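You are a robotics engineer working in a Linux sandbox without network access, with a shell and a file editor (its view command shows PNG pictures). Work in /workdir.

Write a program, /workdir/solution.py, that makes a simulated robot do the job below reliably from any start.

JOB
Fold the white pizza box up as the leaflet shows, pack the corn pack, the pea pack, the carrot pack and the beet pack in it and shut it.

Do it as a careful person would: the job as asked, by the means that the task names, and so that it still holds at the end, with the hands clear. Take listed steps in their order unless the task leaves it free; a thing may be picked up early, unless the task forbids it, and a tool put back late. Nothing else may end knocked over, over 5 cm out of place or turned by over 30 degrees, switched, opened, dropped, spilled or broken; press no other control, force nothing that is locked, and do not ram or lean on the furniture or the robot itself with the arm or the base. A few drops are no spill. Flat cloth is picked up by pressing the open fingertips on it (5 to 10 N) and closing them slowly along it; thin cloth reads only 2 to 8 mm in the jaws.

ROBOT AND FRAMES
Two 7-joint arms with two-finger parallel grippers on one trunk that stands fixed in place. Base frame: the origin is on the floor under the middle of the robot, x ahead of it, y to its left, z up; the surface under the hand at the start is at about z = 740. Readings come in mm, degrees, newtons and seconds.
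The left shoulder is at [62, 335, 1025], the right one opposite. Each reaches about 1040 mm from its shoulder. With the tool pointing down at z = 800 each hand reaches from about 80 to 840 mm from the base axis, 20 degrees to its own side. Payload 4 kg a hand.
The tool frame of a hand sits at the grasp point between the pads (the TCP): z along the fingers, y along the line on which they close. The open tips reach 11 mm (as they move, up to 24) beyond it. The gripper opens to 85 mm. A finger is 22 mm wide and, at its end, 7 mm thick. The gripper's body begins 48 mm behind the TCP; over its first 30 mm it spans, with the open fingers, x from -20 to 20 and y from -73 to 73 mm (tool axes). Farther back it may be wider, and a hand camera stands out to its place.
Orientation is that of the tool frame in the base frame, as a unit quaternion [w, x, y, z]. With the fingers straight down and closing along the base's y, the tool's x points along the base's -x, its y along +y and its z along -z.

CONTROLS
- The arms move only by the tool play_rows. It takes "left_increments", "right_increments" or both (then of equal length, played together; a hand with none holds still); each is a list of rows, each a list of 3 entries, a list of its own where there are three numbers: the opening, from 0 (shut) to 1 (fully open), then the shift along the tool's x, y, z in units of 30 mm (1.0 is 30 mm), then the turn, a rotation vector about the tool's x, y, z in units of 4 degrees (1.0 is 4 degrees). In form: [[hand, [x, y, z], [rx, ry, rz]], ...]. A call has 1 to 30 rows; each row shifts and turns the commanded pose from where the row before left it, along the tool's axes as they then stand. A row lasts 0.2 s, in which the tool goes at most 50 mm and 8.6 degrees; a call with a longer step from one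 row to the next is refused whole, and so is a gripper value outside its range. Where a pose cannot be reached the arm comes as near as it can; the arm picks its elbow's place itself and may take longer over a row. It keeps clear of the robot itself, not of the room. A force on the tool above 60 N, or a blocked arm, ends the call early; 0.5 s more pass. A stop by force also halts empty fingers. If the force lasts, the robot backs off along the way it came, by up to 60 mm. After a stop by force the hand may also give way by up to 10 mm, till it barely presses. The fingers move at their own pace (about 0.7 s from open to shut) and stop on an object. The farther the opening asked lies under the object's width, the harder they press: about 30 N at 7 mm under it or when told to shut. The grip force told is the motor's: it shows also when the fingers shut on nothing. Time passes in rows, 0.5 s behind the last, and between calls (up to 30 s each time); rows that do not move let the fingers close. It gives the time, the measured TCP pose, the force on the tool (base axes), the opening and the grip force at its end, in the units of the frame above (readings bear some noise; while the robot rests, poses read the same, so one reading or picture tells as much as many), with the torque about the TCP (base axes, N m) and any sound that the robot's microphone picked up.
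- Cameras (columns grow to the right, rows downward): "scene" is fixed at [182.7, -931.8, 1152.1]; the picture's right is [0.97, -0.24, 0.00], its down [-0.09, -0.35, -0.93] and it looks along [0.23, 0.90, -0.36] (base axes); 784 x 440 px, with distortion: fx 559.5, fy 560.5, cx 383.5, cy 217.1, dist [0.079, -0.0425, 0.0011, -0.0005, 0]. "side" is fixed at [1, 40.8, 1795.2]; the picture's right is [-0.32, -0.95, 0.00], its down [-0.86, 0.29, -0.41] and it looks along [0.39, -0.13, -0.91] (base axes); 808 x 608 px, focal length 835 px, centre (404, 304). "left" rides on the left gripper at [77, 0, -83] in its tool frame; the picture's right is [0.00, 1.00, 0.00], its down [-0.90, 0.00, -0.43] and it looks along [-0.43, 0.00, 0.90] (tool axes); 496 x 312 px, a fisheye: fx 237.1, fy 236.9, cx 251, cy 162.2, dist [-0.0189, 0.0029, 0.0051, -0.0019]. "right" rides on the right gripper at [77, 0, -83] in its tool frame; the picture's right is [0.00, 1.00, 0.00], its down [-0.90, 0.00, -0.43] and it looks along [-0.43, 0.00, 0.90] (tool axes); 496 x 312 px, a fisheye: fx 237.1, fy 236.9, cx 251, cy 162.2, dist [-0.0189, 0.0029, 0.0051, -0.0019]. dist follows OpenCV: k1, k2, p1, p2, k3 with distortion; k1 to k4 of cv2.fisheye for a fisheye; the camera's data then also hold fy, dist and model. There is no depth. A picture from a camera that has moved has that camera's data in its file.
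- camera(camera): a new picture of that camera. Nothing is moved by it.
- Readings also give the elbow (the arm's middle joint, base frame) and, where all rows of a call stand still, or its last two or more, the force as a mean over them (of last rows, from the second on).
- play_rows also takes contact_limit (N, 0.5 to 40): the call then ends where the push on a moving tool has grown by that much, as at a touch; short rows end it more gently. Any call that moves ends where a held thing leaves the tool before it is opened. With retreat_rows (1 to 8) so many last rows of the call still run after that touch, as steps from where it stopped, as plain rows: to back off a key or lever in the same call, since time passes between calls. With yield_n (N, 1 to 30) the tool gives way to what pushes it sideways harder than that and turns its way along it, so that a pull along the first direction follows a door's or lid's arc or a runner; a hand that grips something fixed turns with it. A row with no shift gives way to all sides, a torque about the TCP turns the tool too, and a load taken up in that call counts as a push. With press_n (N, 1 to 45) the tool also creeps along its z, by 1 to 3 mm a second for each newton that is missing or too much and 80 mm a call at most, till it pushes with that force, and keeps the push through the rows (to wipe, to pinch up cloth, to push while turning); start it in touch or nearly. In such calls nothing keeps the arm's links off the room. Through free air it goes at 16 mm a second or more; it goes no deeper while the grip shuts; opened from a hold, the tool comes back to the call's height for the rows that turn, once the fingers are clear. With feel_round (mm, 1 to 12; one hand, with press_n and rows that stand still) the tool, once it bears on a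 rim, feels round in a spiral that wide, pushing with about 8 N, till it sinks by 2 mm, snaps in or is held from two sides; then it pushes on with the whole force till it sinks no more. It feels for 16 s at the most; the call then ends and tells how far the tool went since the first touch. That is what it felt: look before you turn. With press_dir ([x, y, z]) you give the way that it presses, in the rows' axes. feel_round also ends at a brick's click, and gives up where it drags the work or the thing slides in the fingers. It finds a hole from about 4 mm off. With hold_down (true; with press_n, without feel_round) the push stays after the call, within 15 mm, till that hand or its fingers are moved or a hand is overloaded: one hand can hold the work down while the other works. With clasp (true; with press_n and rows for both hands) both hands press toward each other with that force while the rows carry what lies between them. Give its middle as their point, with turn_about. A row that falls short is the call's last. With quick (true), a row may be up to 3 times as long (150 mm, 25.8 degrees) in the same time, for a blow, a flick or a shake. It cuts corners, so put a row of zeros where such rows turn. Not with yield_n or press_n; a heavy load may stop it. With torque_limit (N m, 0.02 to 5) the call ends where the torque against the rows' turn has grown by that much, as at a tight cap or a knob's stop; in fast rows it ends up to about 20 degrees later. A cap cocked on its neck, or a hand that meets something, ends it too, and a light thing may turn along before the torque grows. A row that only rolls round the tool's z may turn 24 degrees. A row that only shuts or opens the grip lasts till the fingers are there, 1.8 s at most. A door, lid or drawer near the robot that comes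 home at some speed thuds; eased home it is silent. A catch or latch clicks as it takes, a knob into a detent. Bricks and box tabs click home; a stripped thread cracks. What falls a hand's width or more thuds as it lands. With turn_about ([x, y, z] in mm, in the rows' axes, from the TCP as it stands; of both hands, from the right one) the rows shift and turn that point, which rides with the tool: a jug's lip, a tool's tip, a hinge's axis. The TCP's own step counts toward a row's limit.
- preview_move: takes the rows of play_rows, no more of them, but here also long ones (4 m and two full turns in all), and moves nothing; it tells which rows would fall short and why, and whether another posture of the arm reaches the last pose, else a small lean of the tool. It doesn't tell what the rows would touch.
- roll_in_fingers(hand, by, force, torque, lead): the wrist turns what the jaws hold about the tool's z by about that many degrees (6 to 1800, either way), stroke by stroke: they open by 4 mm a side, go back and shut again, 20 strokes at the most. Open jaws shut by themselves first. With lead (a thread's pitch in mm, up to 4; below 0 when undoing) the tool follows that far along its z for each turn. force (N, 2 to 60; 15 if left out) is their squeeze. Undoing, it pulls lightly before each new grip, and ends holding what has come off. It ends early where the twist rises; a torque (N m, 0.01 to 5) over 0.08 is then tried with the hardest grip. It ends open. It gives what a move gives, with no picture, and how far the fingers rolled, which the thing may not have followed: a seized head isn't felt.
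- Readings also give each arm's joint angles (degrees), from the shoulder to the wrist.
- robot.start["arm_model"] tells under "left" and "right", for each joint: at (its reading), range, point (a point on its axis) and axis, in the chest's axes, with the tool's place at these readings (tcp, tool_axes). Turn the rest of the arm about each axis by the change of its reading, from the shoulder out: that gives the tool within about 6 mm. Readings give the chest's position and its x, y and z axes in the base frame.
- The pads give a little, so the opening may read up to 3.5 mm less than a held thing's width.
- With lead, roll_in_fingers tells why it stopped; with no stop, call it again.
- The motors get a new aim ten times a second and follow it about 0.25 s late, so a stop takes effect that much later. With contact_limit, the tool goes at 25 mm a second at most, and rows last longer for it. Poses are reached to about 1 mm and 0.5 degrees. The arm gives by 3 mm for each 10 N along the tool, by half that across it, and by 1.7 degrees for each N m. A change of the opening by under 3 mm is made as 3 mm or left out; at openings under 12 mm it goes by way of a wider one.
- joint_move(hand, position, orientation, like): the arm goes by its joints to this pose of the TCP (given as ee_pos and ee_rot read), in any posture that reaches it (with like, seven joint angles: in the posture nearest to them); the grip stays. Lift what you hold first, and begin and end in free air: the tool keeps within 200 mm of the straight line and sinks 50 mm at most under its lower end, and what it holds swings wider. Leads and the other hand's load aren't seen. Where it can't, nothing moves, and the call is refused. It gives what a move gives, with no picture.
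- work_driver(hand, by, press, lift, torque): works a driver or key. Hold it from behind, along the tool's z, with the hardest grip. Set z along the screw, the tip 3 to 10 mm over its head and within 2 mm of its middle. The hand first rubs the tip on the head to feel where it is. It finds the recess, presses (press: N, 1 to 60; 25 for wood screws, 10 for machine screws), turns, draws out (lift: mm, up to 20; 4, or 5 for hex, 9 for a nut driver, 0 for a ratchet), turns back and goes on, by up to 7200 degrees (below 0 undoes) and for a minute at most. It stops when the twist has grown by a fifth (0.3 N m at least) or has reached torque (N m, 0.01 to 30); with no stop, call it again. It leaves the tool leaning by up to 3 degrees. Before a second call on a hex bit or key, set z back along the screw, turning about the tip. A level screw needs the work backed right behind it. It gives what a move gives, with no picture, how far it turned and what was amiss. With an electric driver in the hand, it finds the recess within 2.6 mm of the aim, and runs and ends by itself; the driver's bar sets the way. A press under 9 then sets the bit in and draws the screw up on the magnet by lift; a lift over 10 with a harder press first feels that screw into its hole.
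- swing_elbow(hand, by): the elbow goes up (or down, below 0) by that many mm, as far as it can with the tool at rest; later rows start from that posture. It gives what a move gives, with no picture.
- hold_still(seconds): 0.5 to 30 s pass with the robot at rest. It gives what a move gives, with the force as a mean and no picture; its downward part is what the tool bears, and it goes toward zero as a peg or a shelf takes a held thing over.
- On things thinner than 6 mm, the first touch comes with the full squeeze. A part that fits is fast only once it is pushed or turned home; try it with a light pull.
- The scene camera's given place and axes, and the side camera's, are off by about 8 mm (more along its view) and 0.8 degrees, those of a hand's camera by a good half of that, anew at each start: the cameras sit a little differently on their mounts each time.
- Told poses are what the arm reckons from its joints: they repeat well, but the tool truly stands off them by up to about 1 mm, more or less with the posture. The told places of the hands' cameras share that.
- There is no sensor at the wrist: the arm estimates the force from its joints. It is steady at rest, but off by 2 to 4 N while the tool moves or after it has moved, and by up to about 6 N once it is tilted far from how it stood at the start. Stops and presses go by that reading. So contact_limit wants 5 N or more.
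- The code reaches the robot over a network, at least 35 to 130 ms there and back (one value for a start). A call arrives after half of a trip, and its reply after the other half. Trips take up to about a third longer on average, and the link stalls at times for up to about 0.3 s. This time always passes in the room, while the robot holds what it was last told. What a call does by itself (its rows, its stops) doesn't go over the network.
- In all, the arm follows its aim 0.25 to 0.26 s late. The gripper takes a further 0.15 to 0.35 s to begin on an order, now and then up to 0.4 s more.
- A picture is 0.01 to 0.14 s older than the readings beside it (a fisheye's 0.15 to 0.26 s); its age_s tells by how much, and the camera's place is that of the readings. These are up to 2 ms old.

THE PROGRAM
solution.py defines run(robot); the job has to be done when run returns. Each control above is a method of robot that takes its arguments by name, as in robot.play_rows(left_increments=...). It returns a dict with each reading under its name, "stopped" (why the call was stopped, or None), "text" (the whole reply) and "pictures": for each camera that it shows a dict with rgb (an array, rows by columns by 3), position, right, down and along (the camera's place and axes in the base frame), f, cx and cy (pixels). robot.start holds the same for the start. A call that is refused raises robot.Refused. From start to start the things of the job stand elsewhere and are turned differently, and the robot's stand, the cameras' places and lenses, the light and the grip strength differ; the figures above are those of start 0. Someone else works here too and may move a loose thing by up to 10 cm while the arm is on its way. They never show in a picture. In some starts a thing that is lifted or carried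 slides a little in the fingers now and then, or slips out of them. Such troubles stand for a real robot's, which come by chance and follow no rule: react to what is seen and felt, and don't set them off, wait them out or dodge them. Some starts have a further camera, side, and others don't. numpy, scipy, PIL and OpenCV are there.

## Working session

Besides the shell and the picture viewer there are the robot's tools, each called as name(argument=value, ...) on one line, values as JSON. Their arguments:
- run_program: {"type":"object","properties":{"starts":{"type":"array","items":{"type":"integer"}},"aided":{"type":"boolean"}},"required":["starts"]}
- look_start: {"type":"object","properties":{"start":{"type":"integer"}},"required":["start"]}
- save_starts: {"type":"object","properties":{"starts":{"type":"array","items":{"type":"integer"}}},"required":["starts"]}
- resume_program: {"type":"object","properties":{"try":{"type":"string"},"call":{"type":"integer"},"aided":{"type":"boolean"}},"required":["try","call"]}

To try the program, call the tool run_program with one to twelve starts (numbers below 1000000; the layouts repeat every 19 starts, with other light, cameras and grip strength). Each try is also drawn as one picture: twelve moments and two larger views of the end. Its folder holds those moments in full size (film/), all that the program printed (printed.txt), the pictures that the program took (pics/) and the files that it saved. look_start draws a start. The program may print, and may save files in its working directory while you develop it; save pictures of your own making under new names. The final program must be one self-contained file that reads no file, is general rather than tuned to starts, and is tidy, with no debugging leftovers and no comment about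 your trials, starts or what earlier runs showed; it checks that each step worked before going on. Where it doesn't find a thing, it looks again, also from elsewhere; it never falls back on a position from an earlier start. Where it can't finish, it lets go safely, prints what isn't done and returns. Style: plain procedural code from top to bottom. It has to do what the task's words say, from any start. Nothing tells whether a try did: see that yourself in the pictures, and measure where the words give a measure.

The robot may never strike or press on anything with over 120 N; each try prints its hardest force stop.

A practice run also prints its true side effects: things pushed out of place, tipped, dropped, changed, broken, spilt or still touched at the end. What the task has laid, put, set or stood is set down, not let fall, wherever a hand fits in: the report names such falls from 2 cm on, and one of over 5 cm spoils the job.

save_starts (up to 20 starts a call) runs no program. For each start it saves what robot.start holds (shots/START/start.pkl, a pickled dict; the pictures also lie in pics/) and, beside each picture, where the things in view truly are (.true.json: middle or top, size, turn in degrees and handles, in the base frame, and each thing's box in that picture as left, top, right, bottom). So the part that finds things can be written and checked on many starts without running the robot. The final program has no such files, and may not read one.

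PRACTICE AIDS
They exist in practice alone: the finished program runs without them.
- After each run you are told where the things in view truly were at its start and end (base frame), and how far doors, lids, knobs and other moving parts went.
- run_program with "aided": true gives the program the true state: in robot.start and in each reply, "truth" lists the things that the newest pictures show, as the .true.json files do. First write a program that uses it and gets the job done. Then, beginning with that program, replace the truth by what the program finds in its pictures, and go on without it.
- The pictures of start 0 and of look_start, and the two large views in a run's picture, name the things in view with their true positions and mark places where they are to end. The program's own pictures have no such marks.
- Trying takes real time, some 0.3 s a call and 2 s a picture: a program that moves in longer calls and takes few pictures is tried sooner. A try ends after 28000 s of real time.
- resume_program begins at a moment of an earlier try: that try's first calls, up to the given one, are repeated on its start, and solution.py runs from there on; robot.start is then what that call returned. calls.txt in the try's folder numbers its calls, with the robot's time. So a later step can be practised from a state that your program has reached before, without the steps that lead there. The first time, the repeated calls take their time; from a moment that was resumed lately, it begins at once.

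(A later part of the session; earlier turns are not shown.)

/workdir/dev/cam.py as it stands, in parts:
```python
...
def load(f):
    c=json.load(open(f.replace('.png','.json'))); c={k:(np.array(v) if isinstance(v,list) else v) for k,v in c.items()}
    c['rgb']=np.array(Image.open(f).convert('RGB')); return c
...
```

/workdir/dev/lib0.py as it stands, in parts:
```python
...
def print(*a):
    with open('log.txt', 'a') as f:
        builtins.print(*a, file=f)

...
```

run_program(starts=[0], aided=true)

```text
start 0: the program crashed; ended at 83 s after 38 calls; force stops 0; side effects: none; picture: runs/014_start0/film.png
truly, at the start (base frame, mm): white pizza box middle [387.0, -125.0, 741.0], turned -173.0 degrees; corn pack middle [336.0, 221.0, 753.0], turned -88.0 degrees; white pizza box inside top [387.0, -127.0, 743.0], turned -173.0 degrees; pea pack middle [334.0, 143.0, 753.0], turned -93.0 degrees; carrot pack middle [432.0, 219.0, 753.0], turned -95.0 degrees; beet pack middle [430.0, 141.0, 753.0], turned -89.0 degrees; white pizza box left side middle [493.0, -112.0, 741.0], turned to -0.0 degrees (shut 90.0, open 0.0); white pizza box left front ear middle [478.0, 0.0, 741.0], turned to -0.0 degrees (shut 90.0, open 0.0); white pizza box front wall middle [373.0, -14.0, 741.0], turned to -0.0 degrees (shut 90.0, open 0.0); white pizza box wall top middle [369.0, 14.0, 741.0], turned to -0.0 degrees (shut 90.0, open 0.0); box folding leaflet middle [701.0, -128.0, 873.0], turned -91.0 degrees; white pizza box left back ear middle [507.0, -222.0, 741.0], turned to 0.0 degrees (shut 90.0, open 0.0); white pizza box back wall middle [401.0, -236.0, 741.0], turned to -0.0 degrees (shut 90.0, open 0.0); white pizza box inner wall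 middle [365.0, 42.0, 741.0], turned to 0.0 degrees (shut 90.0, open 0.0); white pizza box right side middle [281.0, -139.0, 741.0], turned to -0.0 degrees (shut 90.0, open 0.0); white pizza box right front ear middle [267.0, -27.0, 741.0], turned to -0.0 degrees (shut 90.0, open 0.0)
truly, at the end (base frame, mm): white pizza box middle [414.0, -139.0, 742.0], turned -176.0 degrees; corn pack middle [336.0, 221.0, 753.0], turned -88.0 degrees; white pizza box inside top [414.0, -140.0, 743.0], turned -176.0 degrees; pea pack middle [334.0, 143.0, 753.0], turned -93.0 degrees; carrot pack middle [432.0, 219.0, 753.0], turned -95.0 degrees; beet pack middle [430.0, 141.0, 753.0], turned -89.0 degrees; white pizza box back wall middle [421.0, -250.0, 742.0], turned to -0.0 degrees (shut 90.0, open 0.0); white pizza box right back ear middle [315.0, -257.0, 742.0], turned to 0.0 degrees (shut 90.0, open 0.0); white pizza box left back ear middle [489.0, -220.0, 777.0], turned to 83.2 degrees (shut 90.0, open 0.0); white pizza box front wall middle [406.0, -27.0, 742.0], turned to 0.0 degrees (shut 90.0, open 0.0); white pizza box left side middle [507.0, -132.0, 763.0], turned to 60.7 degrees (shut 90.0, open 0.0); white pizza box right side middle [307.0, -146.0, 742.0], turned to 0.0 degrees (shut 90.0, open 0.0); white pizza box wall top middle [405.0, 1.0, 742.0], turned to -0.0 degrees (shut 90.0, open 0.0); white pizza box left front ear middle [500.0, -20.0, 763.0], turned to -0.9 degrees (shut 90.0, open 0.0); white pizza box right front ear middle [300.0, -33.0, 742.0], turned to 0.0 degrees (shut 90.0, open 0.0); white pizza box lid middle [428.0, -356.0, 741.0], turned to -0.0 degrees (shut 90.0, open 0.0)
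truly, parts that move: white pizza box left side turns from 90 (shut) to 0 (open) degrees: -0 at the start, -0 to 134.6 on the way, 60.7 at the end; white pizza box left front ear turns from 90 (shut) to 0 (open) degrees: -0 at the start, -0.9 to -0 on the way, -0.9 at the end; white pizza box front wall turns from 90 (shut) to 0 (open) degrees: -0 at the start, -0 to -0 on the way, 0 at the end; white pizza box wall top turns from 90 (shut) to 0 (open) degrees: -0 at the start, -0 to -0 on the way, -0 at the end; white pizza box left back ear turns from 90 (shut) to 0 (open) degrees: 0 at the start, -0.9 to 158.1 on the way, 83.2 at the end; white pizza box back wall turns from 90 (shut) to 0 (open) degrees: -0 at the start, -0 to -0 on the way, -0 at the end; white pizza box inner wall turns from 90 (shut) to 0 (open) degrees: 0 at the start, 0 to 0 on the way, -0 at the end; white pizza box right side turns from 90 (shut) to 0 (open) degrees: -0 at the start, -0 to -0 on the way, 0 at the end
Traceback (most recent call last):
  File "solution.py", line 206, in run
    travel('left', W([0, -200, 150], tool(U)), 0)
    ~~~~~~^^^^^^^^^^^^^^^^^^^^^^^^^^^^^^^^^^^^^^^
  File "solution.py", line 140, in travel
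    if np.linalg.norm(e) > 5: st(h, 'SHORT'); raise SystemError('short')
                                              ^^^^^^^^^^^^^^^^^^^^^^^^^^
SystemError: short
```

```bash
/workdir/lg | sed 's/ FW=.*//' | paste -sd' ' | sed 's/ \([a-zA-Z0-9]* t=\)/\n\1/g; s/  */ /g; s/\.0\b//g'
```

```text
home t=9 r F [-2.1 -1.3 0.3] err [0. 0. 0.] w 85.1 q [ 6 4 1 96 0 80 -4] T ([387, -125, 741], -173, 0) LS=0 RS=0 LB=0 RB=0 BW=0 LID=0 LW=0 RW=0 FL=0
home t=17 l F [-0.6 -1.1 -0.2] err [0. 0. 0.] w 85.1 q [ 30 10 3 89 -1 81 -27] T ([387, -125, 741], -173, 0) LB=0 RB=0 WT=0 IW=0 BW=0 LID=0 LW=0 RW=0 FL=0 T ([387, -125, 741], -173, 0) LB=0 RB=0 WT=0 IW=0 BW=0 LID=0 LW=0 RW=0 FL=0
hold t=22 l F [ 0.5 -1.3 7.1] err [-0.2 0.4 3.9] w 81.2 q [ 41 51 -18 90 16 33 19] T ([387, -125, 741], -173, 0) LS=0 RS=0 LF=0 RF=0 LB=0 RB=0
dragged t=24 l F [ 1.8 -2.5 4.5] err [1.4 0.4 3.5] w 81.2 q [ 38 55 -21 82 17 39 28] T ([410, -136, 741], -177, 0) LS=0 RS=0 LF=0 RF=0 LB=0 RB=0
up t=25 l F [-0.6 -0.7 -1.3] err [ 0.1 -0.6 0.5] w 80.5 q [ 38 53 -22 82 17 41 28] T ([410, -136, 742], -177, 0) LS=0 RS=0 LF=0 RF=0 LB=0 RB=0
hold t=29 l F [ 3.1 -9.3 24.7] err [-0.6 0.3 12.9] w 42.3 q [ 11 56 -38 107 17 3 42] T ([410, -136, 741], -177, 0) LS=0 RS=0 LF=0 RF=0 LB=0 RB=0
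preload t=35 r F [7.4 0.5 5.7] err [ 4.1 0.2 -0.5] w 76.8 q [ 37 34 2 133 3 10 -125] T ([411, -137, 741], -176, 0) LS=0 RS=0 LF=0 RF=0 LB=0 RB=0
lifted t=38 r F [-1.2 -0.3 -0.2] err [-0.2 -0.3 -0.5] w 75.2 q [ 55 28 18 140 3 1 -130] T ([416, -138, 741], -176, 0) LS=0 RS=0 LF=0 RF=0 LB=0 RB=0
closed t=41 r F [ 0.1 -0.1 -0.8] err [-0. -0.8 -1. ] w 20 q [ 53 26 18 138 4 4 -127] T ([416, -138, 741], -176, 0) LS=0 RS=0 LF=0 RF=0 LB=0 RB=0
over t=43 r F [ 0.1 0.4 -1.1] err [ 0.3 -1.4 -0.3] w 20 q [ 58 30 24 141 3 -6 -129] T ([416, -138, 741], -176, 0) LS=0 RS=0 LF=0 RF=0 LB=0 RB=0
rel t=45 r F [-1.4 1.4 -1. ] err [ 0.8 -1. -0.4] w 20 q [ 48 18 11 136 8 18 -131] T ([416, -138, 741], -176, 0) LS=0 RS=0 LF=0 RF=0 LB=0 RB=0 stopped: stopped in row 3 (left hand): the held thing left the tool; the commanded pose is now the measured one
hold t=50 l F [ 2.4 -8. 23.6] err [-0.9 -0.4 13.3] w 41.6 q [ 15 54 -35 111 15 -2 39] T ([415, -138, 741], -176, 0) LS=0 RS=0 LF=0 RF=0 RB=0
preload t=54 r F [-9.1 0.1 0.8] err [-5.8 -0.2 1. ] w 76.4 q [ 28 46 8 96 -11 40 -99] T ([415, -138, 741], -176, 0) LS=1 RS=0 LF=0 RF=0 LB=0 RB=0
lifted t=58 r F [-12.2 2.8 1.9] err [-7.3 1.5 3.4] w 77.3 q [ 25 48 8 85 -11 60 -99] T ([413, -139, 741], -176, 0) LS=38 RS=0 LF=0 RF=0 LB=0 RB=0
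closed t=60 r F [-3.7 0.1 3.9] err [-1.4 -0. 1.4] w 20.5 q [ 26 46 8 87 -11 62 -99] T ([413, -139, 741], -176, 0) LS=110 RS=0 LF=0 RF=0 LB=0 RB=0
over t=62 r F [-5.4 -0.1 5.5] err [-2.1 -0.1 2.1] w 20.5 q [ 25 49 7 85 -11 67 -98] T ([413, -139, 741], -176, 0) LS=134 RS=0 LF=0 RF=0 LB=0 RB=0
rel t=64 r F [-1. -0.9 -0.9] err [0.1 0.3 0. ] w 20 q [ 26 43 8 84 -9 63 -100] T ([413, -139, 741], -176, 0) LS=69 RS=0 LF=0 RF=0 LB=0 RB=0
ear90 t=71 r F [-2.5 2. -0.6] err [-0.5 -0.4 0.3] w 0 q [ 20 36 9 111 -10 33 -91] T ([413, -139, 741], -176, 0) LS=81 RS=0 LF=0 RF=0 LB=94
ear165 t=73 r F [0.6 0.8 0.4] err [-1. 0.7 -0.1] w 0 q [ 25 38 10 105 -10 37 -96] T ([414, -139, 741], -176, 0) LS=60 RS=0 LF=0 RF=0 LB=158 RB=0
rel t=75 r F [-1.4 1. -2. ] err [-0.8 0. 0.3] w 0 q [ 22 31 11 109 -9 41 -92] T ([414, -139, 741], -176, 0) LS=60 RS=0 LF=0 RF=0 LB=83 RB=0
ear90 t=79 r F [-0.9 1.1 0.7] err [0.5 0. 0.4] w 0 q [ 23 29 8 128 -10 23 -93] T ([414, -139, 741], -176, 0) LS=60 RS=0 LF=0 RF=0 LB=83 RB=0
ear165 t=80 r F [-1.9 1.7 1. ] err [0.3 0.4 0.3] w 0 q [ 32 29 9 129 -11 23 -100] T ([414, -139, 741], -176, 0) LS=60 RS=0 LF=0 RF=0 LB=83 RB=0
rel t=82 r F [-2.8 1.9 -0.4] err [-0.3 0.3 0.9] w 0 q [ 27 22 12 125 -8 33 -95] T ([414, -139, 741], -176, 0) LS=60 RS=0 LF=0 RF=0 LB=83 RB=0 stopped: stopped in row 3 (left hand): the held thing left the tool; the commanded pose is now the measured one
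SHORT t=83 l F [-0.9 -1.4 -2. ] err [0. 0. 0.] w 40 q [ 11 44 -42 110 13 10 36] T ([414, -139, 742], -176, 0) LS=60 RS=0 LF=0 RF=0 LB=83 RB=0
```

```bash
cd /workdir; ls; cat dev/lib0.py; cat dev/e3.py
```

```text
a.png
b.png
dev
lg
m_scene.png
m_side.png
mont.py
ortho.py
pics
runs
shots
solution.py
start0
tr.py
import pickle
import numpy as np
import cv2
from scipy.spatial.transform import Rotation as Rot
np.set_printoptions(suppress=True, precision=1, linewidth=200)
S = {}

def init(robot):
    S['robot'] = robot
    S['r'] = robot.start
    S['open'] = {h: float(np.clip(robot.start[h + '_gripper_width'] / 85, 0, 1)) for h in ('left', 'right')}
    S['T'] = {}
    note(robot.start)
    S['cmd'] = {h: pose(h) for h in ('left', 'right')}

def note(r):
    if 'left_ee_pos' in r:
        S['r'] = r
    for t in r.get('truth', []) or []:
        S['T'][t['name'].replace('white pizza box', 'box')] = t
    return r

def pose(h):
    r = S['r']
    w, x, y, z = r[h + '_ee_rot']
    return np.array(r[h + '_ee_pos'], float), Rot.from_quat([x, y, z, w]).as_matrix()

def force(h):
    return np.array(S['r'][h + '_ft_force'])

def unit(v):
    v = np.array(v, float)
    return v / np.linalg.norm(v)

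def frame(z, x):
    z = unit(z); x = np.array(x, float); x = unit(x - z * (x @ z))
    return np.column_stack([x, np.cross(z, x), z])

def rot(axis, deg):
    return Rot.from_rotvec(unit(axis) * np.radians(deg)).as_matrix()

def path_rows(h, way, step=45., turn=8.):
    p, R = S['cmd'][h]
    rows = []
    for w in way:
        q, Q = np.array(w[0], float), w[1]
        if len(w) > 2 and w[2] is not None:
            S['open'][h] = w[2] / 85
        rv = Rot.from_matrix(R.T @ Q).as_rotvec()
        n = int(max(1, np.ceil(np.linalg.norm(q - p) / step), np.ceil(np.degrees(np.linalg.norm(rv)) / turn)))
        d = (q - p) / n
        dR = Rot.from_rotvec(rv / n).as_matrix()
        for i in range(n):
            rows.append([float(S['open'][h]), (R.T @ d / 30).tolist(), (np.degrees(rv) / n / 4).tolist()])
            R = R @ dR
        p = q
    S['cmd'][h] = (p, R)
    return rows

def play(rows, **kw):
    n = max(len(v) for v in rows.values())
    for h in rows:
        rows[h] = rows[h] + [[float(S['open'][h]), [0, 0, 0], [0, 0, 0]]] * (n - len(rows[h]))
    for i in range(0, n, 30):
        r = note(S['robot'].play_rows(**{h + '_increments': v[i:i + 30] for h, v in rows.items()}, **kw))
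        if r['stopped']:
            print('  stopped:', r['stopped'])
            for h in rows: S['cmd'][h] = pose(h)
            break
    return r

def go(h, *way, step=45., turn=8., rest=0, **kw):
    rows = path_rows(h, way, step, turn)
    rows += [[float(S['open'][h]), [0, 0, 0], [0, 0, 0]]] * rest
    return play({h: rows}, **kw)

def grip(h, mm, n=1):
    S['open'][h] = mm / 85
    return play({h: [[mm / 85, [0, 0, 0], [0, 0, 0]]] * n})

def look(cam, name=None):
    r = note(S['robot'].camera(camera=cam))
    return r['pictures'][cam]

def show(h, tag=''):
    r = S['r']
    print(tag, 't=%.1f' % r['clock'], h, 'pos', np.array(r[h + '_ee_pos']), 'err', pose(h)[0] - S['cmd'][h][0], 'F', force(h), 'w', r[h + '_gripper_width'], 'gf', r[h + '_grasp_force'], 'q', np.array(r[h + '_joint angles']).round())

SHORT = {'box left side':'LS','box right side':'RS','box left front ear':'LF','box right front ear':'RF','box left back ear':'LB','box right back ear':'RB','box front wall':'FW','box wall top':'WT','box inner wall':'IW','box back wall':'BW','box lid':'LID','box left lid wing':'LW','box right lid wing':'RW','box lid flap':'FL'}
def tru(tag='', cam=None):
    r = S['r'] if cam is None else note(S['robot'].camera(camera=cam))
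    T = {t['name'].replace('white pizza box', 'box'): t for t in r.get('truth') or []}
    b = T.get('box')
    print('   T', tag, (b['centre'], b['yaw'], b['tilt']) if b else None, ' '.join('%s=%d' % (s, T[n]['now']) for n, s in SHORT.items() if n in T))

import builtins
def print(*a):
    with open('log.txt', 'a') as f:
        builtins.print(*a, file=f)

def reach(w):
    return float(np.interp(w, [0, 10, 20, 30, 40, 50, 60, 70, 85], [24, 24.1, 24, 23.4, 22.5, 21, 18.9, 16.2, 11]))

def boxframe():
    b = S['T']['box']; bc = np.array(b['centre']); bc[2] = 740; B = rot([0, 0, 1], b['yaw'])
    return (lambda u, v, z: bc + B @ [u, v, z]), B[:, 0], B[:, 1], B[:, 2]

Z = np.array([0., 0., 1.])
def box():
    b = S['T']['box']; c = np.array(b['centre']); c[2] = 740
    T = S['T']
    S['box'] = (c, rot(Z, b['yaw']))

def W(p, R, o=(0, 0, 24), w=None):
    c, B = S['box']
    R = B @ R
    return (c + B @ np.array(p, float) - R @ np.array(o, float), R, w)

def tool(cam, lean_to=(1, 0, 0), lean=0):
    return rot(np.cross(Z, lean_to), lean) @ frame(-Z, cam)

U = np.array([1., 0, 0]); V = np.array([0, 1., 0])
CUT = {'right': -160., 'left': -235.}
def azim(h, R):
    z = R[:, 2]; ax = np.cross(z, -Z)
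    x = R[:, 0] if np.linalg.norm(ax) < 1e-6 else rot(ax, np.degrees(np.arccos(-z[2]))) @ R[:, 0]
    return (np.degrees(np.arctan2(x[1], x[0])) - CUT[h]) % 360 + CUT[h]

def travel(h, tgt, w, top=880):
    p, R = S['cmd'][h]; q, Q = tgt[:2]
    a0, a1 = azim(h, R), azim(h, Q)
    p1 = np.r_[p[:2], max(p[2], top)]; q1 = np.r_[q[:2], max(q[2], top)]
    way = [(p1, R)]
    n = int(abs(a1 - a0) // 80)
    for i in range(n):
        f = (i + 1) / (n + 1); a = np.radians(a0 + f * (a1 - a0))
        way.append((p1 + f * (q1 - p1), frame(-Z, [np.cos(a), np.sin(a), 0]), w))
    go(h, *way, (q1, Q, w), (q, Q, w), rest=1)
    e = pose(h)[0] - q
    if np.linalg.norm(e) > 5: st(h, 'SHORT'); raise SystemError('short')
    S['cmd'][h] = pose(h)

def home():
    for h, y, like in (('right', -300, [5, 5, 0, 100, 0, 65, -5]), ('left', 150, [30, 10, 0, 95, 0, 70, -30])):
        p, R = pose(h)
        go(h, (np.r_[min(p[0], 450), p[1], 1080], R))
        note(S['robot'].joint_move(hand=h, position=[400, y, 1080], orientation=[0, 1, 0, 0], like=like))
        S['cmd'][h] = pose(h); st(h, 'home')

def drag(h, c, yaw, u=0, v=0):
    hold(h, u, v, lean=10, w=80, depth=4)
    S['box'] = (np.array([*c, 740.]), rot(Z, yaw))
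    d = -V if h == 'left' else V
    R = tool(-d, d, 10); o = (-11, 0, reach(80))
    go(h, W([u, v, -1], R, o), step=10, turn=2); st(h, 'dragged')
    go(h, W([u, v, 20], R, o), step=10); st(h, 'up')

def st(h, tag):
    p = pose(h)[0]; B = S['box'][1]
    print(tag, 't=%.0f' % S['r']['clock'], h[0], 'F', B.T @ force(h), 'err', B.T @ (p - S['cmd'][h][0]), 'w', S['r'][h + '_gripper_width'], 'q', np.array(S['r'][h + '_joint angles']).round().astype(int), S['r'].get('sound', ''))
    tru()

def hold(h, u, v, lean=35, w=40, depth=14):
    d = -V if h == 'left' else V
    R = tool(-d, d, lean); o = (-11, 0, reach(w))
    travel(h, W([u, v, 15], R, o), w, top=S.get('top', 880))
    go(h, W([u, v, 3 - depth], R, o), step=6); st(h, 'hold')

def side(h, s):
    out = s * U; org = 81.5 * out + 10 * V
    def at(r, z, tilt, w=75):
        R = tool(V, out, tilt)
        return W(org + r * out + z * Z, R, (0, np.sign(R[:, 1] @ out) * w / 2, reach(w)), w)
    cs = lambda r, a: (r * np.cos(np.radians(a)), r * np.sin(np.radians(a)))
    travel(h, at(56, 12, 3), 75)
    go(h, at(56, -.3, 3), at(43, -.3, 3), step=4); st(h, 'preload')
    go(h, *[at(*cs(43 - min(5, a / 4), a), 3 + a / 4) for a in range(5, 46, 5)], step=4); st(h, 'lifted')
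    box()
    go(h, at(*cs(42, 50), 15), at(*cs(43, 60), 15), at(*cs(43, 72), 15), step=8)
    grip(h, 20); st(h, 'closed')
    go(h, *[at(*cs(41, a), 20, 20) for a in (115, 125, 137)], step=8, rest=3); st(h, 'over')
    go(h, *[at(*cs(41, a), 10, 20) for a in (110, 90, 70)], at(18, 75, 10, 20), step=15); st(h, 'rel')

def ear(h, s, e):
    R = tool(e * V) if h == 'right' else tool(U)
    def at(a, z=28, r=40):
        a = np.radians(a)
        n = np.array([s * np.cos(a), e * np.sin(a), 0]); d = np.array([-s * np.sin(a), e * np.cos(a), 0])
        return W(np.array([s * 88, e * 83, z]) + r * d + 11 * n, R)
    travel(h, at(-25), 0, top=850)
    go(h, *[at(a) for a in range(-15, 91, 15)], step=12); st(h, 'ear90')
    go(h, *[at(a) for a in range(105, 166, 15)], step=12); st(h, 'ear165')
    go(h, *[at(a) for a in (140, 115)], at(100, 75), step=20); st(h, 'rel')

def run(robot):
    init(robot); box(); home()
    tru('', 'scene')
    drag('left', (420, -140), 180); box(); S['top'] = 790
    for s in (1, -1):
        hold('left', -15 * s, -25); S['top'] = 790
        box(); side('right', s); box()
        travel('right', W([0, 130, 130], tool(V)), 75)
    for s in (-1, 1):
        box(); ear('right', s, 1)
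    S['top'] = 880
    travel('left', W([0, -200, 150], tool(U)), 0)
    box(); hold('right', 0, 30, lean=25, w=60)
    for s in (1, -1):
        box(); ear('left', s, -1)
    tru('', 'scene'); tru('', 'side')
```

```bash
cd /workdir; cat dev/cam.py dev/arm.py mont.py tr.py lg; ls runs | tail -5; ls runs/$(ls runs | tail -1)
```

```text
import json, numpy as np, cv2
from PIL import Image
def load(f):
    c=json.load(open(f.replace('.png','.json'))); c={k:(np.array(v) if isinstance(v,list) else v) for k,v in c.items()}
    c['rgb']=np.array(Image.open(f).convert('RGB')); return c
def project(pic, pts):
    d=np.asarray(pts,float)-pic['position']
    x,y,z=d@pic['right'],d@pic['down'],d@pic['along']
    k=pic.get('dist')
    if pic.get('model')=='fisheye':
        r=np.hypot(x,y)+1e-9; t=np.arctan2(r,z)
        s=t*(1+k[0]*t**2+k[1]*t**4+k[2]*t**6+k[3]*t**8)/r
        a,b=x*s,y*s
    else:
        a,b=x/z,y/z
        if k is not None:
            r2=a*a+b*b; s=1+k[0]*r2+k[1]*r2**2+k[4]*r2**3
            a,b=a*s+2*k[2]*a*b+k[3]*(r2+2*a*a), b*s+k[2]*(r2+2*b*b)+2*k[3]*a*b
    return np.stack([pic['f']*a+pic['cx'],pic.get('fy',pic['f'])*b+pic['cy']],-1)
import pickle, numpy as np
from scipy.spatial.transform import Rotation as Rot
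from scipy.optimize import least_squares
np.set_printoptions(suppress=True, precision=1, linewidth=200)
d=pickle.load(open('/workdir/shots/0/start.pkl','rb')); M=d['arm_model']; CH=np.array(d['chest position'])
def fk(h,q):
    m=M[h]; R=np.eye(3); t=np.zeros(3); pts=[]
    for a,p,q0,qi in zip(m['axis'],m['point'],m['at'],q):
        p=np.array(p); pts.append(R@p+t+CH)
        Q=Rot.from_rotvec(np.array(a)*np.radians(qi-q0)).as_matrix()
        t=t+R@(p-Q@p); R=R@Q
    return R@m['tcp']+t+CH, R@np.array(m['tool_axes']).T, np.array(pts)
def ik(h,p,R,q0,j3=None):
    def f(q):
        a,B,_=fk(h,q)
        return np.r_[a-p,200*Rot.from_matrix(B@R.T).as_rotvec(), (q[2]-j3) if j3 is not None else 0.001*(q-q0)]
    r=np.array(M[h]['range']); s=least_squares(f,np.clip(q0,r[:,0]+1,r[:,1]-1),bounds=r.T)
    return s.x,np.abs(s.fun[:6]).max()
if __name__=='__main__':
    for s in range(19):
        d=pickle.load(open(f'/workdir/shots/{s}/start.pkl','rb'))
        print(s,*[(np.round(d[h+'_ee_pos']).astype(int).tolist(),np.round(d[h+'_joint angles']).astype(int).tolist()) for h in ('left','right')])
    def fr(a): a=np.radians(a); x=np.array([np.cos(a),np.sin(a),0]); z=np.array([0,0,-1.]); return np.column_stack([x,np.cross(z,x),z])
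    for j3 in (-30,0,30):
        q,e=ik('left',[380,120,1000],fr(0),[30,30,0,90,0,60,0],j3); print('L',q,e,fk('left',q)[2][3])
        q,e=ik('right',[380,-300,1000],fr(0),[0,30,0,90,0,60,0],j3); print('R',q,e,fk('right',q)[2][3])
import sys
from PIL import Image
# usage: mont.py cols scale file[:l,t,r,b][@180] ...
cols=int(sys.argv[1]); sc=float(sys.argv[2]); ims=[]
for a in sys.argv[3:]:
    r=0
    if '@' in a: a,r=a.split('@')
    if ':' in a:
        a,c=a.split(':'); im=Image.open(a).convert('RGB').crop(tuple(map(int,c.split(','))))
    else: im=Image.open(a).convert('RGB')
    if r: im=im.rotate(int(r),expand=True)
    ims.append(im.resize((int(im.width*sc),int(im.height*sc)),Image.LANCZOS))
w=max(i.width for i in ims); h=max(i.height for i in ims)
W=Image.new('RGB',(w*cols,h*((len(ims)+cols-1)//cols)))
for k,i in enumerate(ims): W.paste(i,(w*(k%cols),h*(k//cols)))
W.save('/workdir/a.png')
import json,glob,pickle
import numpy as np
P={}
for s in range(19):
    T={}
    for f in glob.glob(f'shots/{s}/pics/*.true.json'):
        for t in json.load(open(f))['things']: T[t['name']]=t
    d=pickle.load(open(f'shots/{s}/start.pkl','rb'))
    b=T['white pizza box']; l=T.get('box folding leaflet',dict(centre=0,yaw=0))
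    print(s,'box',b['centre'],b['yaw'],'leaf',l['centre'],l['yaw'],'tray',T.get('pack tray',{}).get('centre'),T.get('pack tray',{}).get('size'),T.get('pack tray',{}).get('yaw'))
    print('    ',[(n[:4],T[n]['centre'][:2],T[n]['yaw']) for n in T if n.endswith('pack')], [n for n in T if not n.startswith('white pizza box') and not n.endswith('pack') and n not in ('pack tray','box folding leaflet')])
    a=np.radians(b['yaw']); R=np.array([[np.cos(a),np.sin(a),0],[-np.sin(a),np.cos(a),0],[0,0,1]])
    for n,t in T.items():
        if 'pivot' in t:
            P.setdefault(n,[]).append(np.r_[R@(np.array(t['centre'])-b['centre']),R@(np.array(t['pivot'])-b['centre']),R@t['axis'],R@(np.array(t.get('handles',[b['centre']])[0])-b['centre']),t['shut_open']])
np.set_printoptions(suppress=True,precision=1,linewidth=200)
for n in P: print(n,len(P[n]),np.mean(P[n],0))
#!/bin/bash
cd /workdir/runs; cat $(ls -d * | tail -${1:-1} | head -1)/log.txt | cut -c1-260
010_start14
011_start14
012_start14
013_start0
014_start0
calls.txt
film
film.png
log.txt
pics
printed.txt
solution.py
```

```bash
cd /workdir; ./lg | sed 's/ FW=.*//' | paste -sd' ' | sed 's/ \([a-zA-Z0-9]* t=\)/\n\1/g; s/  */ /g; s/\.0\b//g'; cat runs/014_start0/calls.txt | head -50; ls runs/014_start0/film runs/014_start0/pics; cat start0/pics/000_scene.json
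```

```text
home t=9 r F [-2.1 -1.3 0.3] err [0. 0. 0.] w 85.1 q [ 6 4 1 96 0 80 -4] T ([387, -125, 741], -173, 0) LS=0 RS=0 LB=0 RB=0 BW=0 LID=0 LW=0 RW=0 FL=0
home t=17 l F [-0.6 -1.1 -0.2] err [0. 0. 0.] w 85.1 q [ 30 10 3 89 -1 81 -27] T ([387, -125, 741], -173, 0) LB=0 RB=0 WT=0 IW=0 BW=0 LID=0 LW=0 RW=0 FL=0 T ([387, -125, 741], -173, 0) LB=0 RB=0 WT=0 IW=0 BW=0 LID=0 LW=0 RW=0 FL=0
hold t=22 l F [ 0.5 -1.3 7.1] err [-0.2 0.4 3.9] w 81.2 q [ 41 51 -18 90 16 33 19] T ([387, -125, 741], -173, 0) LS=0 RS=0 LF=0 RF=0 LB=0 RB=0
dragged t=24 l F [ 1.8 -2.5 4.5] err [1.4 0.4 3.5] w 81.2 q [ 38 55 -21 82 17 39 28] T ([410, -136, 741], -177, 0) LS=0 RS=0 LF=0 RF=0 LB=0 RB=0
up t=25 l F [-0.6 -0.7 -1.3] err [ 0.1 -0.6 0.5] w 80.5 q [ 38 53 -22 82 17 41 28] T ([410, -136, 742], -177, 0) LS=0 RS=0 LF=0 RF=0 LB=0 RB=0
hold t=29 l F [ 3.1 -9.3 24.7] err [-0.6 0.3 12.9] w 42.3 q [ 11 56 -38 107 17 3 42] T ([410, -136, 741], -177, 0) LS=0 RS=0 LF=0 RF=0 LB=0 RB=0
preload t=35 r F [7.4 0.5 5.7] err [ 4.1 0.2 -0.5] w 76.8 q [ 37 34 2 133 3 10 -125] T ([411, -137, 741], -176, 0) LS=0 RS=0 LF=0 RF=0 LB=0 RB=0
lifted t=38 r F [-1.2 -0.3 -0.2] err [-0.2 -0.3 -0.5] w 75.2 q [ 55 28 18 140 3 1 -130] T ([416, -138, 741], -176, 0) LS=0 RS=0 LF=0 RF=0 LB=0 RB=0
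closed t=41 r F [ 0.1 -0.1 -0.8] err [-0. -0.8 -1. ] w 20 q [ 53 26 18 138 4 4 -127] T ([416, -138, 741], -176, 0) LS=0 RS=0 LF=0 RF=0 LB=0 RB=0
over t=43 r F [ 0.1 0.4 -1.1] err [ 0.3 -1.4 -0.3] w 20 q [ 58 30 24 141 3 -6 -129] T ([416, -138, 741], -176, 0) LS=0 RS=0 LF=0 RF=0 LB=0 RB=0
rel t=45 r F [-1.4 1.4 -1. ] err [ 0.8 -1. -0.4] w 20 q [ 48 18 11 136 8 18 -131] T ([416, -138, 741], -176, 0) LS=0 RS=0 LF=0 RF=0 LB=0 RB=0 stopped: stopped in row 3 (left hand): the held thing left the tool; the commanded pose is now the measured one
hold t=50 l F [ 2.4 -8. 23.6] err [-0.9 -0.4 13.3] w 41.6 q [ 15 54 -35 111 15 -2 39] T ([415, -138, 741], -176, 0) LS=0 RS=0 LF=0 RF=0 RB=0
preload t=54 r F [-9.1 0.1 0.8] err [-5.8 -0.2 1. ] w 76.4 q [ 28 46 8 96 -11 40 -99] T ([415, -138, 741], -176, 0) LS=1 RS=0 LF=0 RF=0 LB=0 RB=0
lifted t=58 r F [-12.2 2.8 1.9] err [-7.3 1.5 3.4] w 77.3 q [ 25 48 8 85 -11 60 -99] T ([413, -139, 741], -176, 0) LS=38 RS=0 LF=0 RF=0 LB=0 RB=0
closed t=60 r F [-3.7 0.1 3.9] err [-1.4 -0. 1.4] w 20.5 q [ 26 46 8 87 -11 62 -99] T ([413, -139, 741], -176, 0) LS=110 RS=0 LF=0 RF=0 LB=0 RB=0
over t=62 r F [-5.4 -0.1 5.5] err [-2.1 -0.1 2.1] w 20.5 q [ 25 49 7 85 -11 67 -98] T ([413, -139, 741], -176, 0) LS=134 RS=0 LF=0 RF=0 LB=0 RB=0
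rel t=64 r F [-1. -0.9 -0.9] err [0.1 0.3 0. ] w 20 q [ 26 43 8 84 -9 63 -100] T ([413, -139, 741], -176, 0) LS=69 RS=0 LF=0 RF=0 LB=0 RB=0
ear90 t=71 r F [-2.5 2. -0.6] err [-0.5 -0.4 0.3] w 0 q [ 20 36 9 111 -10 33 -91] T ([413, -139, 741], -176, 0) LS=81 RS=0 LF=0 RF=0 LB=94
ear165 t=73 r F [0.6 0.8 0.4] err [-1. 0.7 -0.1] w 0 q [ 25 38 10 105 -10 37 -96] T ([414, -139, 741], -176, 0) LS=60 RS=0 LF=0 RF=0 LB=158 RB=0
rel t=75 r F [-1.4 1. -2. ] err [-0.8 0. 0.3] w 0 q [ 22 31 11 109 -9 41 -92] T ([414, -139, 741], -176, 0) LS=60 RS=0 LF=0 RF=0 LB=83 RB=0
ear90 t=79 r F [-0.9 1.1 0.7] err [0.5 0. 0.4] w 0 q [ 23 29 8 128 -10 23 -93] T ([414, -139, 741], -176, 0) LS=60 RS=0 LF=0 RF=0 LB=83 RB=0
ear165 t=80 r F [-1.9 1.7 1. ] err [0.3 0.4 0.3] w 0 q [ 32 29 9 129 -11 23 -100] T ([414, -139, 741], -176, 0) LS=60 RS=0 LF=0 RF=0 LB=83 RB=0
rel t=82 r F [-2.8 1.9 -0.4] err [-0.3 0.3 0.9] w 0 q [ 27 22 12 125 -8 33 -95] T ([414, -139, 741], -176, 0) LS=60 RS=0 LF=0 RF=0 LB=83 RB=0 stopped: stopped in row 3 (left hand): the held thing left the tool; the commanded pose is now the measured one
SHORT t=83 l F [-0.9 -1.4 -2. ] err [0. 0. 0.] w 40 q [ 11 44 -42 110 13 10 36] T ([414, -139, 742], -176, 0) LS=60 RS=0 LF=0 RF=0 LB=83 RB=0
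1 1.3 s play_rows
2 9.2 s joint_move
3 10.5 s play_rows
4 17.0 s joint_move
5 17.0 s camera
6 21.0 s play_rows
7 22.1 s play_rows
8 23.5 s play_rows
9 24.6 s play_rows
10 26.6 s play_rows
11 28.6 s play_rows
12 32.6 s play_rows
13 34.7 s play_rows
14 37.9 s play_rows
15 39.4 s play_rows
16 41.0 s play_rows
17 42.9 s play_rows
18 45.0 s play_rows
19 47.1 s play_rows
20 48.1 s play_rows
21 49.9 s play_rows
22 52.2 s play_rows
23 54.4 s play_rows
24 57.5 s play_rows
25 58.9 s play_rows
26 60.4 s play_rows
27 62.4 s play_rows
28 64.3 s play_rows
29 66.4 s play_rows
30 68.4 s play_rows
31 70.7 s play_rows
32 73.0 s play_rows
33 74.7 s play_rows
34 76.8 s play_rows
35 79.0 s play_rows
36 80.5 s play_rows
37 82.0 s play_rows
38 83.2 s play_rows
runs/014_start0/film:
00_0s.png
01_9s.png
02_17s.png
03_22s.png
04_29s.png
05_41s.png
06_47s.png
07_58s.png
08_64s.png
09_71s.png
10_82s.png
11_83s.png

runs/014_start0/pics:
000_left.json
000_left.png
000_right.json
000_right.png
000_scene.json
000_scene.png
000_side.json
000_side.png
007_scene.json
007_scene.png
{"position": [182.7, -931.8, 1152.1], "right": [0.9696, -0.2447, 0.0], "down": [-0.0888, -0.3521, -0.9317], "along": [0.228, 0.9034, -0.3631], "f": 559.5, "cx": 383.5, "cy": 217.1, "fy": 560.5, "dist": [0.079, -0.0425, 0.0011, -0.0005, 0], "model": "radial", "age_s": 0.087}
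```

View /workdir/start0/pics/000_side.png

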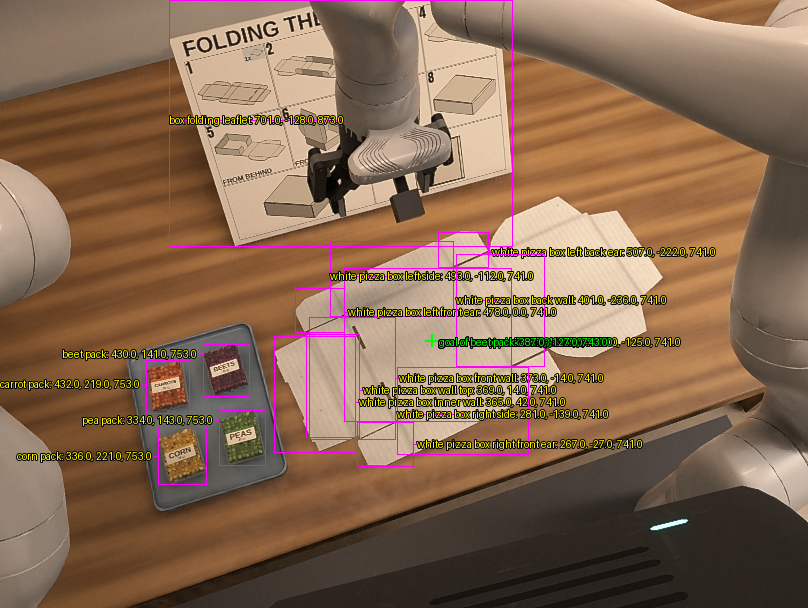

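```bash
cd /workdir; ls pics runs runs/002*/pics runs/003*/pics | head -80; python3 -c "
import json
T=json.load(open('shots/0/pics/000_side.true.json'))
for t in T['things']: print(t)
print({k:v for k,v in T.items() if k!='things'})
"
```

```text
pics:

runs:
002_start0
003_start0
004_start14
005_start14
006_start14
007_start14
008_start14
009_start14
010_start14
011_start14
012_start14
013_start0
014_start0

runs/002_start0/pics:
000_left.json
000_left.png
000_right.json
000_right.png
000_scene.json
000_scene.png
000_side.json
000_side.png
002_right.json
002_right.png
004_right.json
004_right.png
006_right.json
006_right.png
009_right.json
009_right.png
010_scene.json
010_scene.png
013_right.json
013_right.png
016_right.json
016_right.png
017_scene.json
017_scene.png
018_side.json
018_side.png
021_scene.json
021_scene.png
022_right.json
022_right.png
024_scene.json
024_scene.png
026_scene.json
026_scene.png
028_scene.json
028_scene.png

runs/003_start0/pics:
000_left.json
000_left.png
000_right.json
000_right.png
000_scene.json
000_scene.png
000_side.json
000_side.png
005_scene.json
005_scene.png
022_scene.json
022_scene.png
026_scene.json
026_scene.png
{'name': 'white pizza box', 'centre': [387.0, -125.0, 741.0], 'size': [163.0, 173.0, 3.0], 'yaw': -173.0, 'tilt': 0, 'foot_top_z': [740.0, 743.0], 'box': [344, 268, 511, 421]}
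{'name': 'corn pack', 'centre': [336.0, 221.0, 753.0], 'size': [47.0, 61.0, 18.0], 'yaw': -88.0, 'tilt': 0, 'foot_top_z': [744.0, 762.0], 'box': [158, 427, 206, 484]}
{'name': 'white pizza box inside', 'top': [387.0, -127.0, 743.0], 'size': [136.0, 136.0], 'yaw': -173.0}
{'name': 'pea pack', 'centre': [334.0, 143.0, 753.0], 'size': [47.0, 61.0, 18.0], 'yaw': -93.0, 'tilt': 0, 'foot_top_z': [744.0, 762.0], 'box': [219, 410, 265, 465]}
{'name': 'carrot pack', 'centre': [432.0, 219.0, 753.0], 'size': [47.0, 61.0, 18.0], 'yaw': -95.0, 'tilt': 0, 'foot_top_z': [744.0, 762.0], 'box': [146, 360, 189, 413]}
{'name': 'beet pack', 'centre': [430.0, 141.0, 753.0], 'size': [47.0, 61.0, 18.0], 'yaw': -89.0, 'tilt': 0, 'foot_top_z': [744.0, 762.0], 'box': [203, 344, 249, 396]}
{'name': 'white pizza box left side', 'centre': [493.0, -112.0, 741.0], 'moves': 'turns', 'axis': [0.13, -0.99, 0.0], 'pivot': [468.0, -115.0, 741.0], 'now': -0.0, 'shut_open': [90.0, 0.0], 'box': [330, 241, 453, 316]}
{'name': 'white pizza box left front ear', 'centre': [478.0, 0.0, 741.0], 'handles': [[465.0, 21.0, 741.0]], 'moves': 'turns', 'axis': [0.99, 0.13, 0.0], 'pivot': [483.0, -29.0, 741.0], 'now': -0.0, 'shut_open': [90.0, 0.0], 'box': [295, 288, 344, 332]}
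{'name': 'white pizza box front wall', 'centre': [373.0, -14.0, 741.0], 'moves': 'turns', 'axis': [0.99, 0.13, 0.0], 'pivot': [376.0, -39.0, 741.0], 'now': -0.0, 'shut_open': [90.0, 0.0], 'box': [309, 317, 395, 439]}
{'name': 'white pizza box wall top', 'centre': [369.0, 14.0, 741.0], 'moves': 'turns', 'axis': [0.99, 0.13, 0.0], 'pivot': [369.0, 10.0, 741.0], 'now': -0.0, 'shut_open': [90.0, 0.0], 'box': [306, 334, 359, 437]}
{'name': 'box folding leaflet', 'centre': [701.0, -128.0, 873.0], 'size': [420.0, 193.0, 265.0], 'yaw': -91.0, 'tilt': 0, 'foot_top_z': [740.0, 1005.0], 'box': [169, 0, 512, 246]}
{'name': 'white pizza box left back ear', 'centre': [507.0, -222.0, 741.0], 'handles': [[499.0, -244.0, 741.0]], 'moves': 'turns', 'axis': [-0.99, -0.13, 0.0], 'pivot': [504.0, -194.0, 741.0], 'now': 0.0, 'shut_open': [90.0, 0.0], 'box': [438, 232, 488, 267]}
{'name': 'white pizza box back wall', 'centre': [401.0, -236.0, 741.0], 'moves': 'turns', 'axis': [-0.99, -0.13, 0.0], 'pivot': [398.0, -211.0, 741.0], 'now': -0.0, 'shut_open': [90.0, 0.0], 'box': [456, 254, 544, 366]}
{'name': 'white pizza box inner wall', 'centre': [365.0, 42.0, 741.0], 'handles': [[363.0, 58.0, 741.0]], 'moves': 'turns', 'axis': [0.99, 0.13, 0.0], 'pivot': [369.0, 17.0, 741.0], 'now': 0.0, 'shut_open': [90.0, 0.0], 'box': [274, 336, 355, 452]}
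{'name': 'white pizza box right side', 'centre': [281.0, -139.0, 741.0], 'moves': 'turns', 'axis': [-0.13, 0.99, 0.0], 'pivot': [306.0, -136.0, 741.0], 'now': -0.0, 'shut_open': [90.0, 0.0], 'box': [397, 367, 528, 454]}
{'name': 'white pizza box right front ear', 'centre': [267.0, -27.0, 741.0], 'handles': [[268.0, -4.0, 741.0]], 'moves': 'turns', 'axis': [0.99, 0.13, 0.0], 'pivot': [270.0, -56.0, 741.0], 'now': -0.0, 'shut_open': [90.0, 0.0], 'box': [357, 422, 413, 466]}
{'time_s': 0.0}
```

```bash
cd /workdir; python3 mont.py 2 2 runs/002_start0/pics/004_right.png runs/002_start0/pics/006_right.png runs/002_start0/pics/009_right.png runs/002_start0/pics/013_right.png
```

```text
(no output)
```

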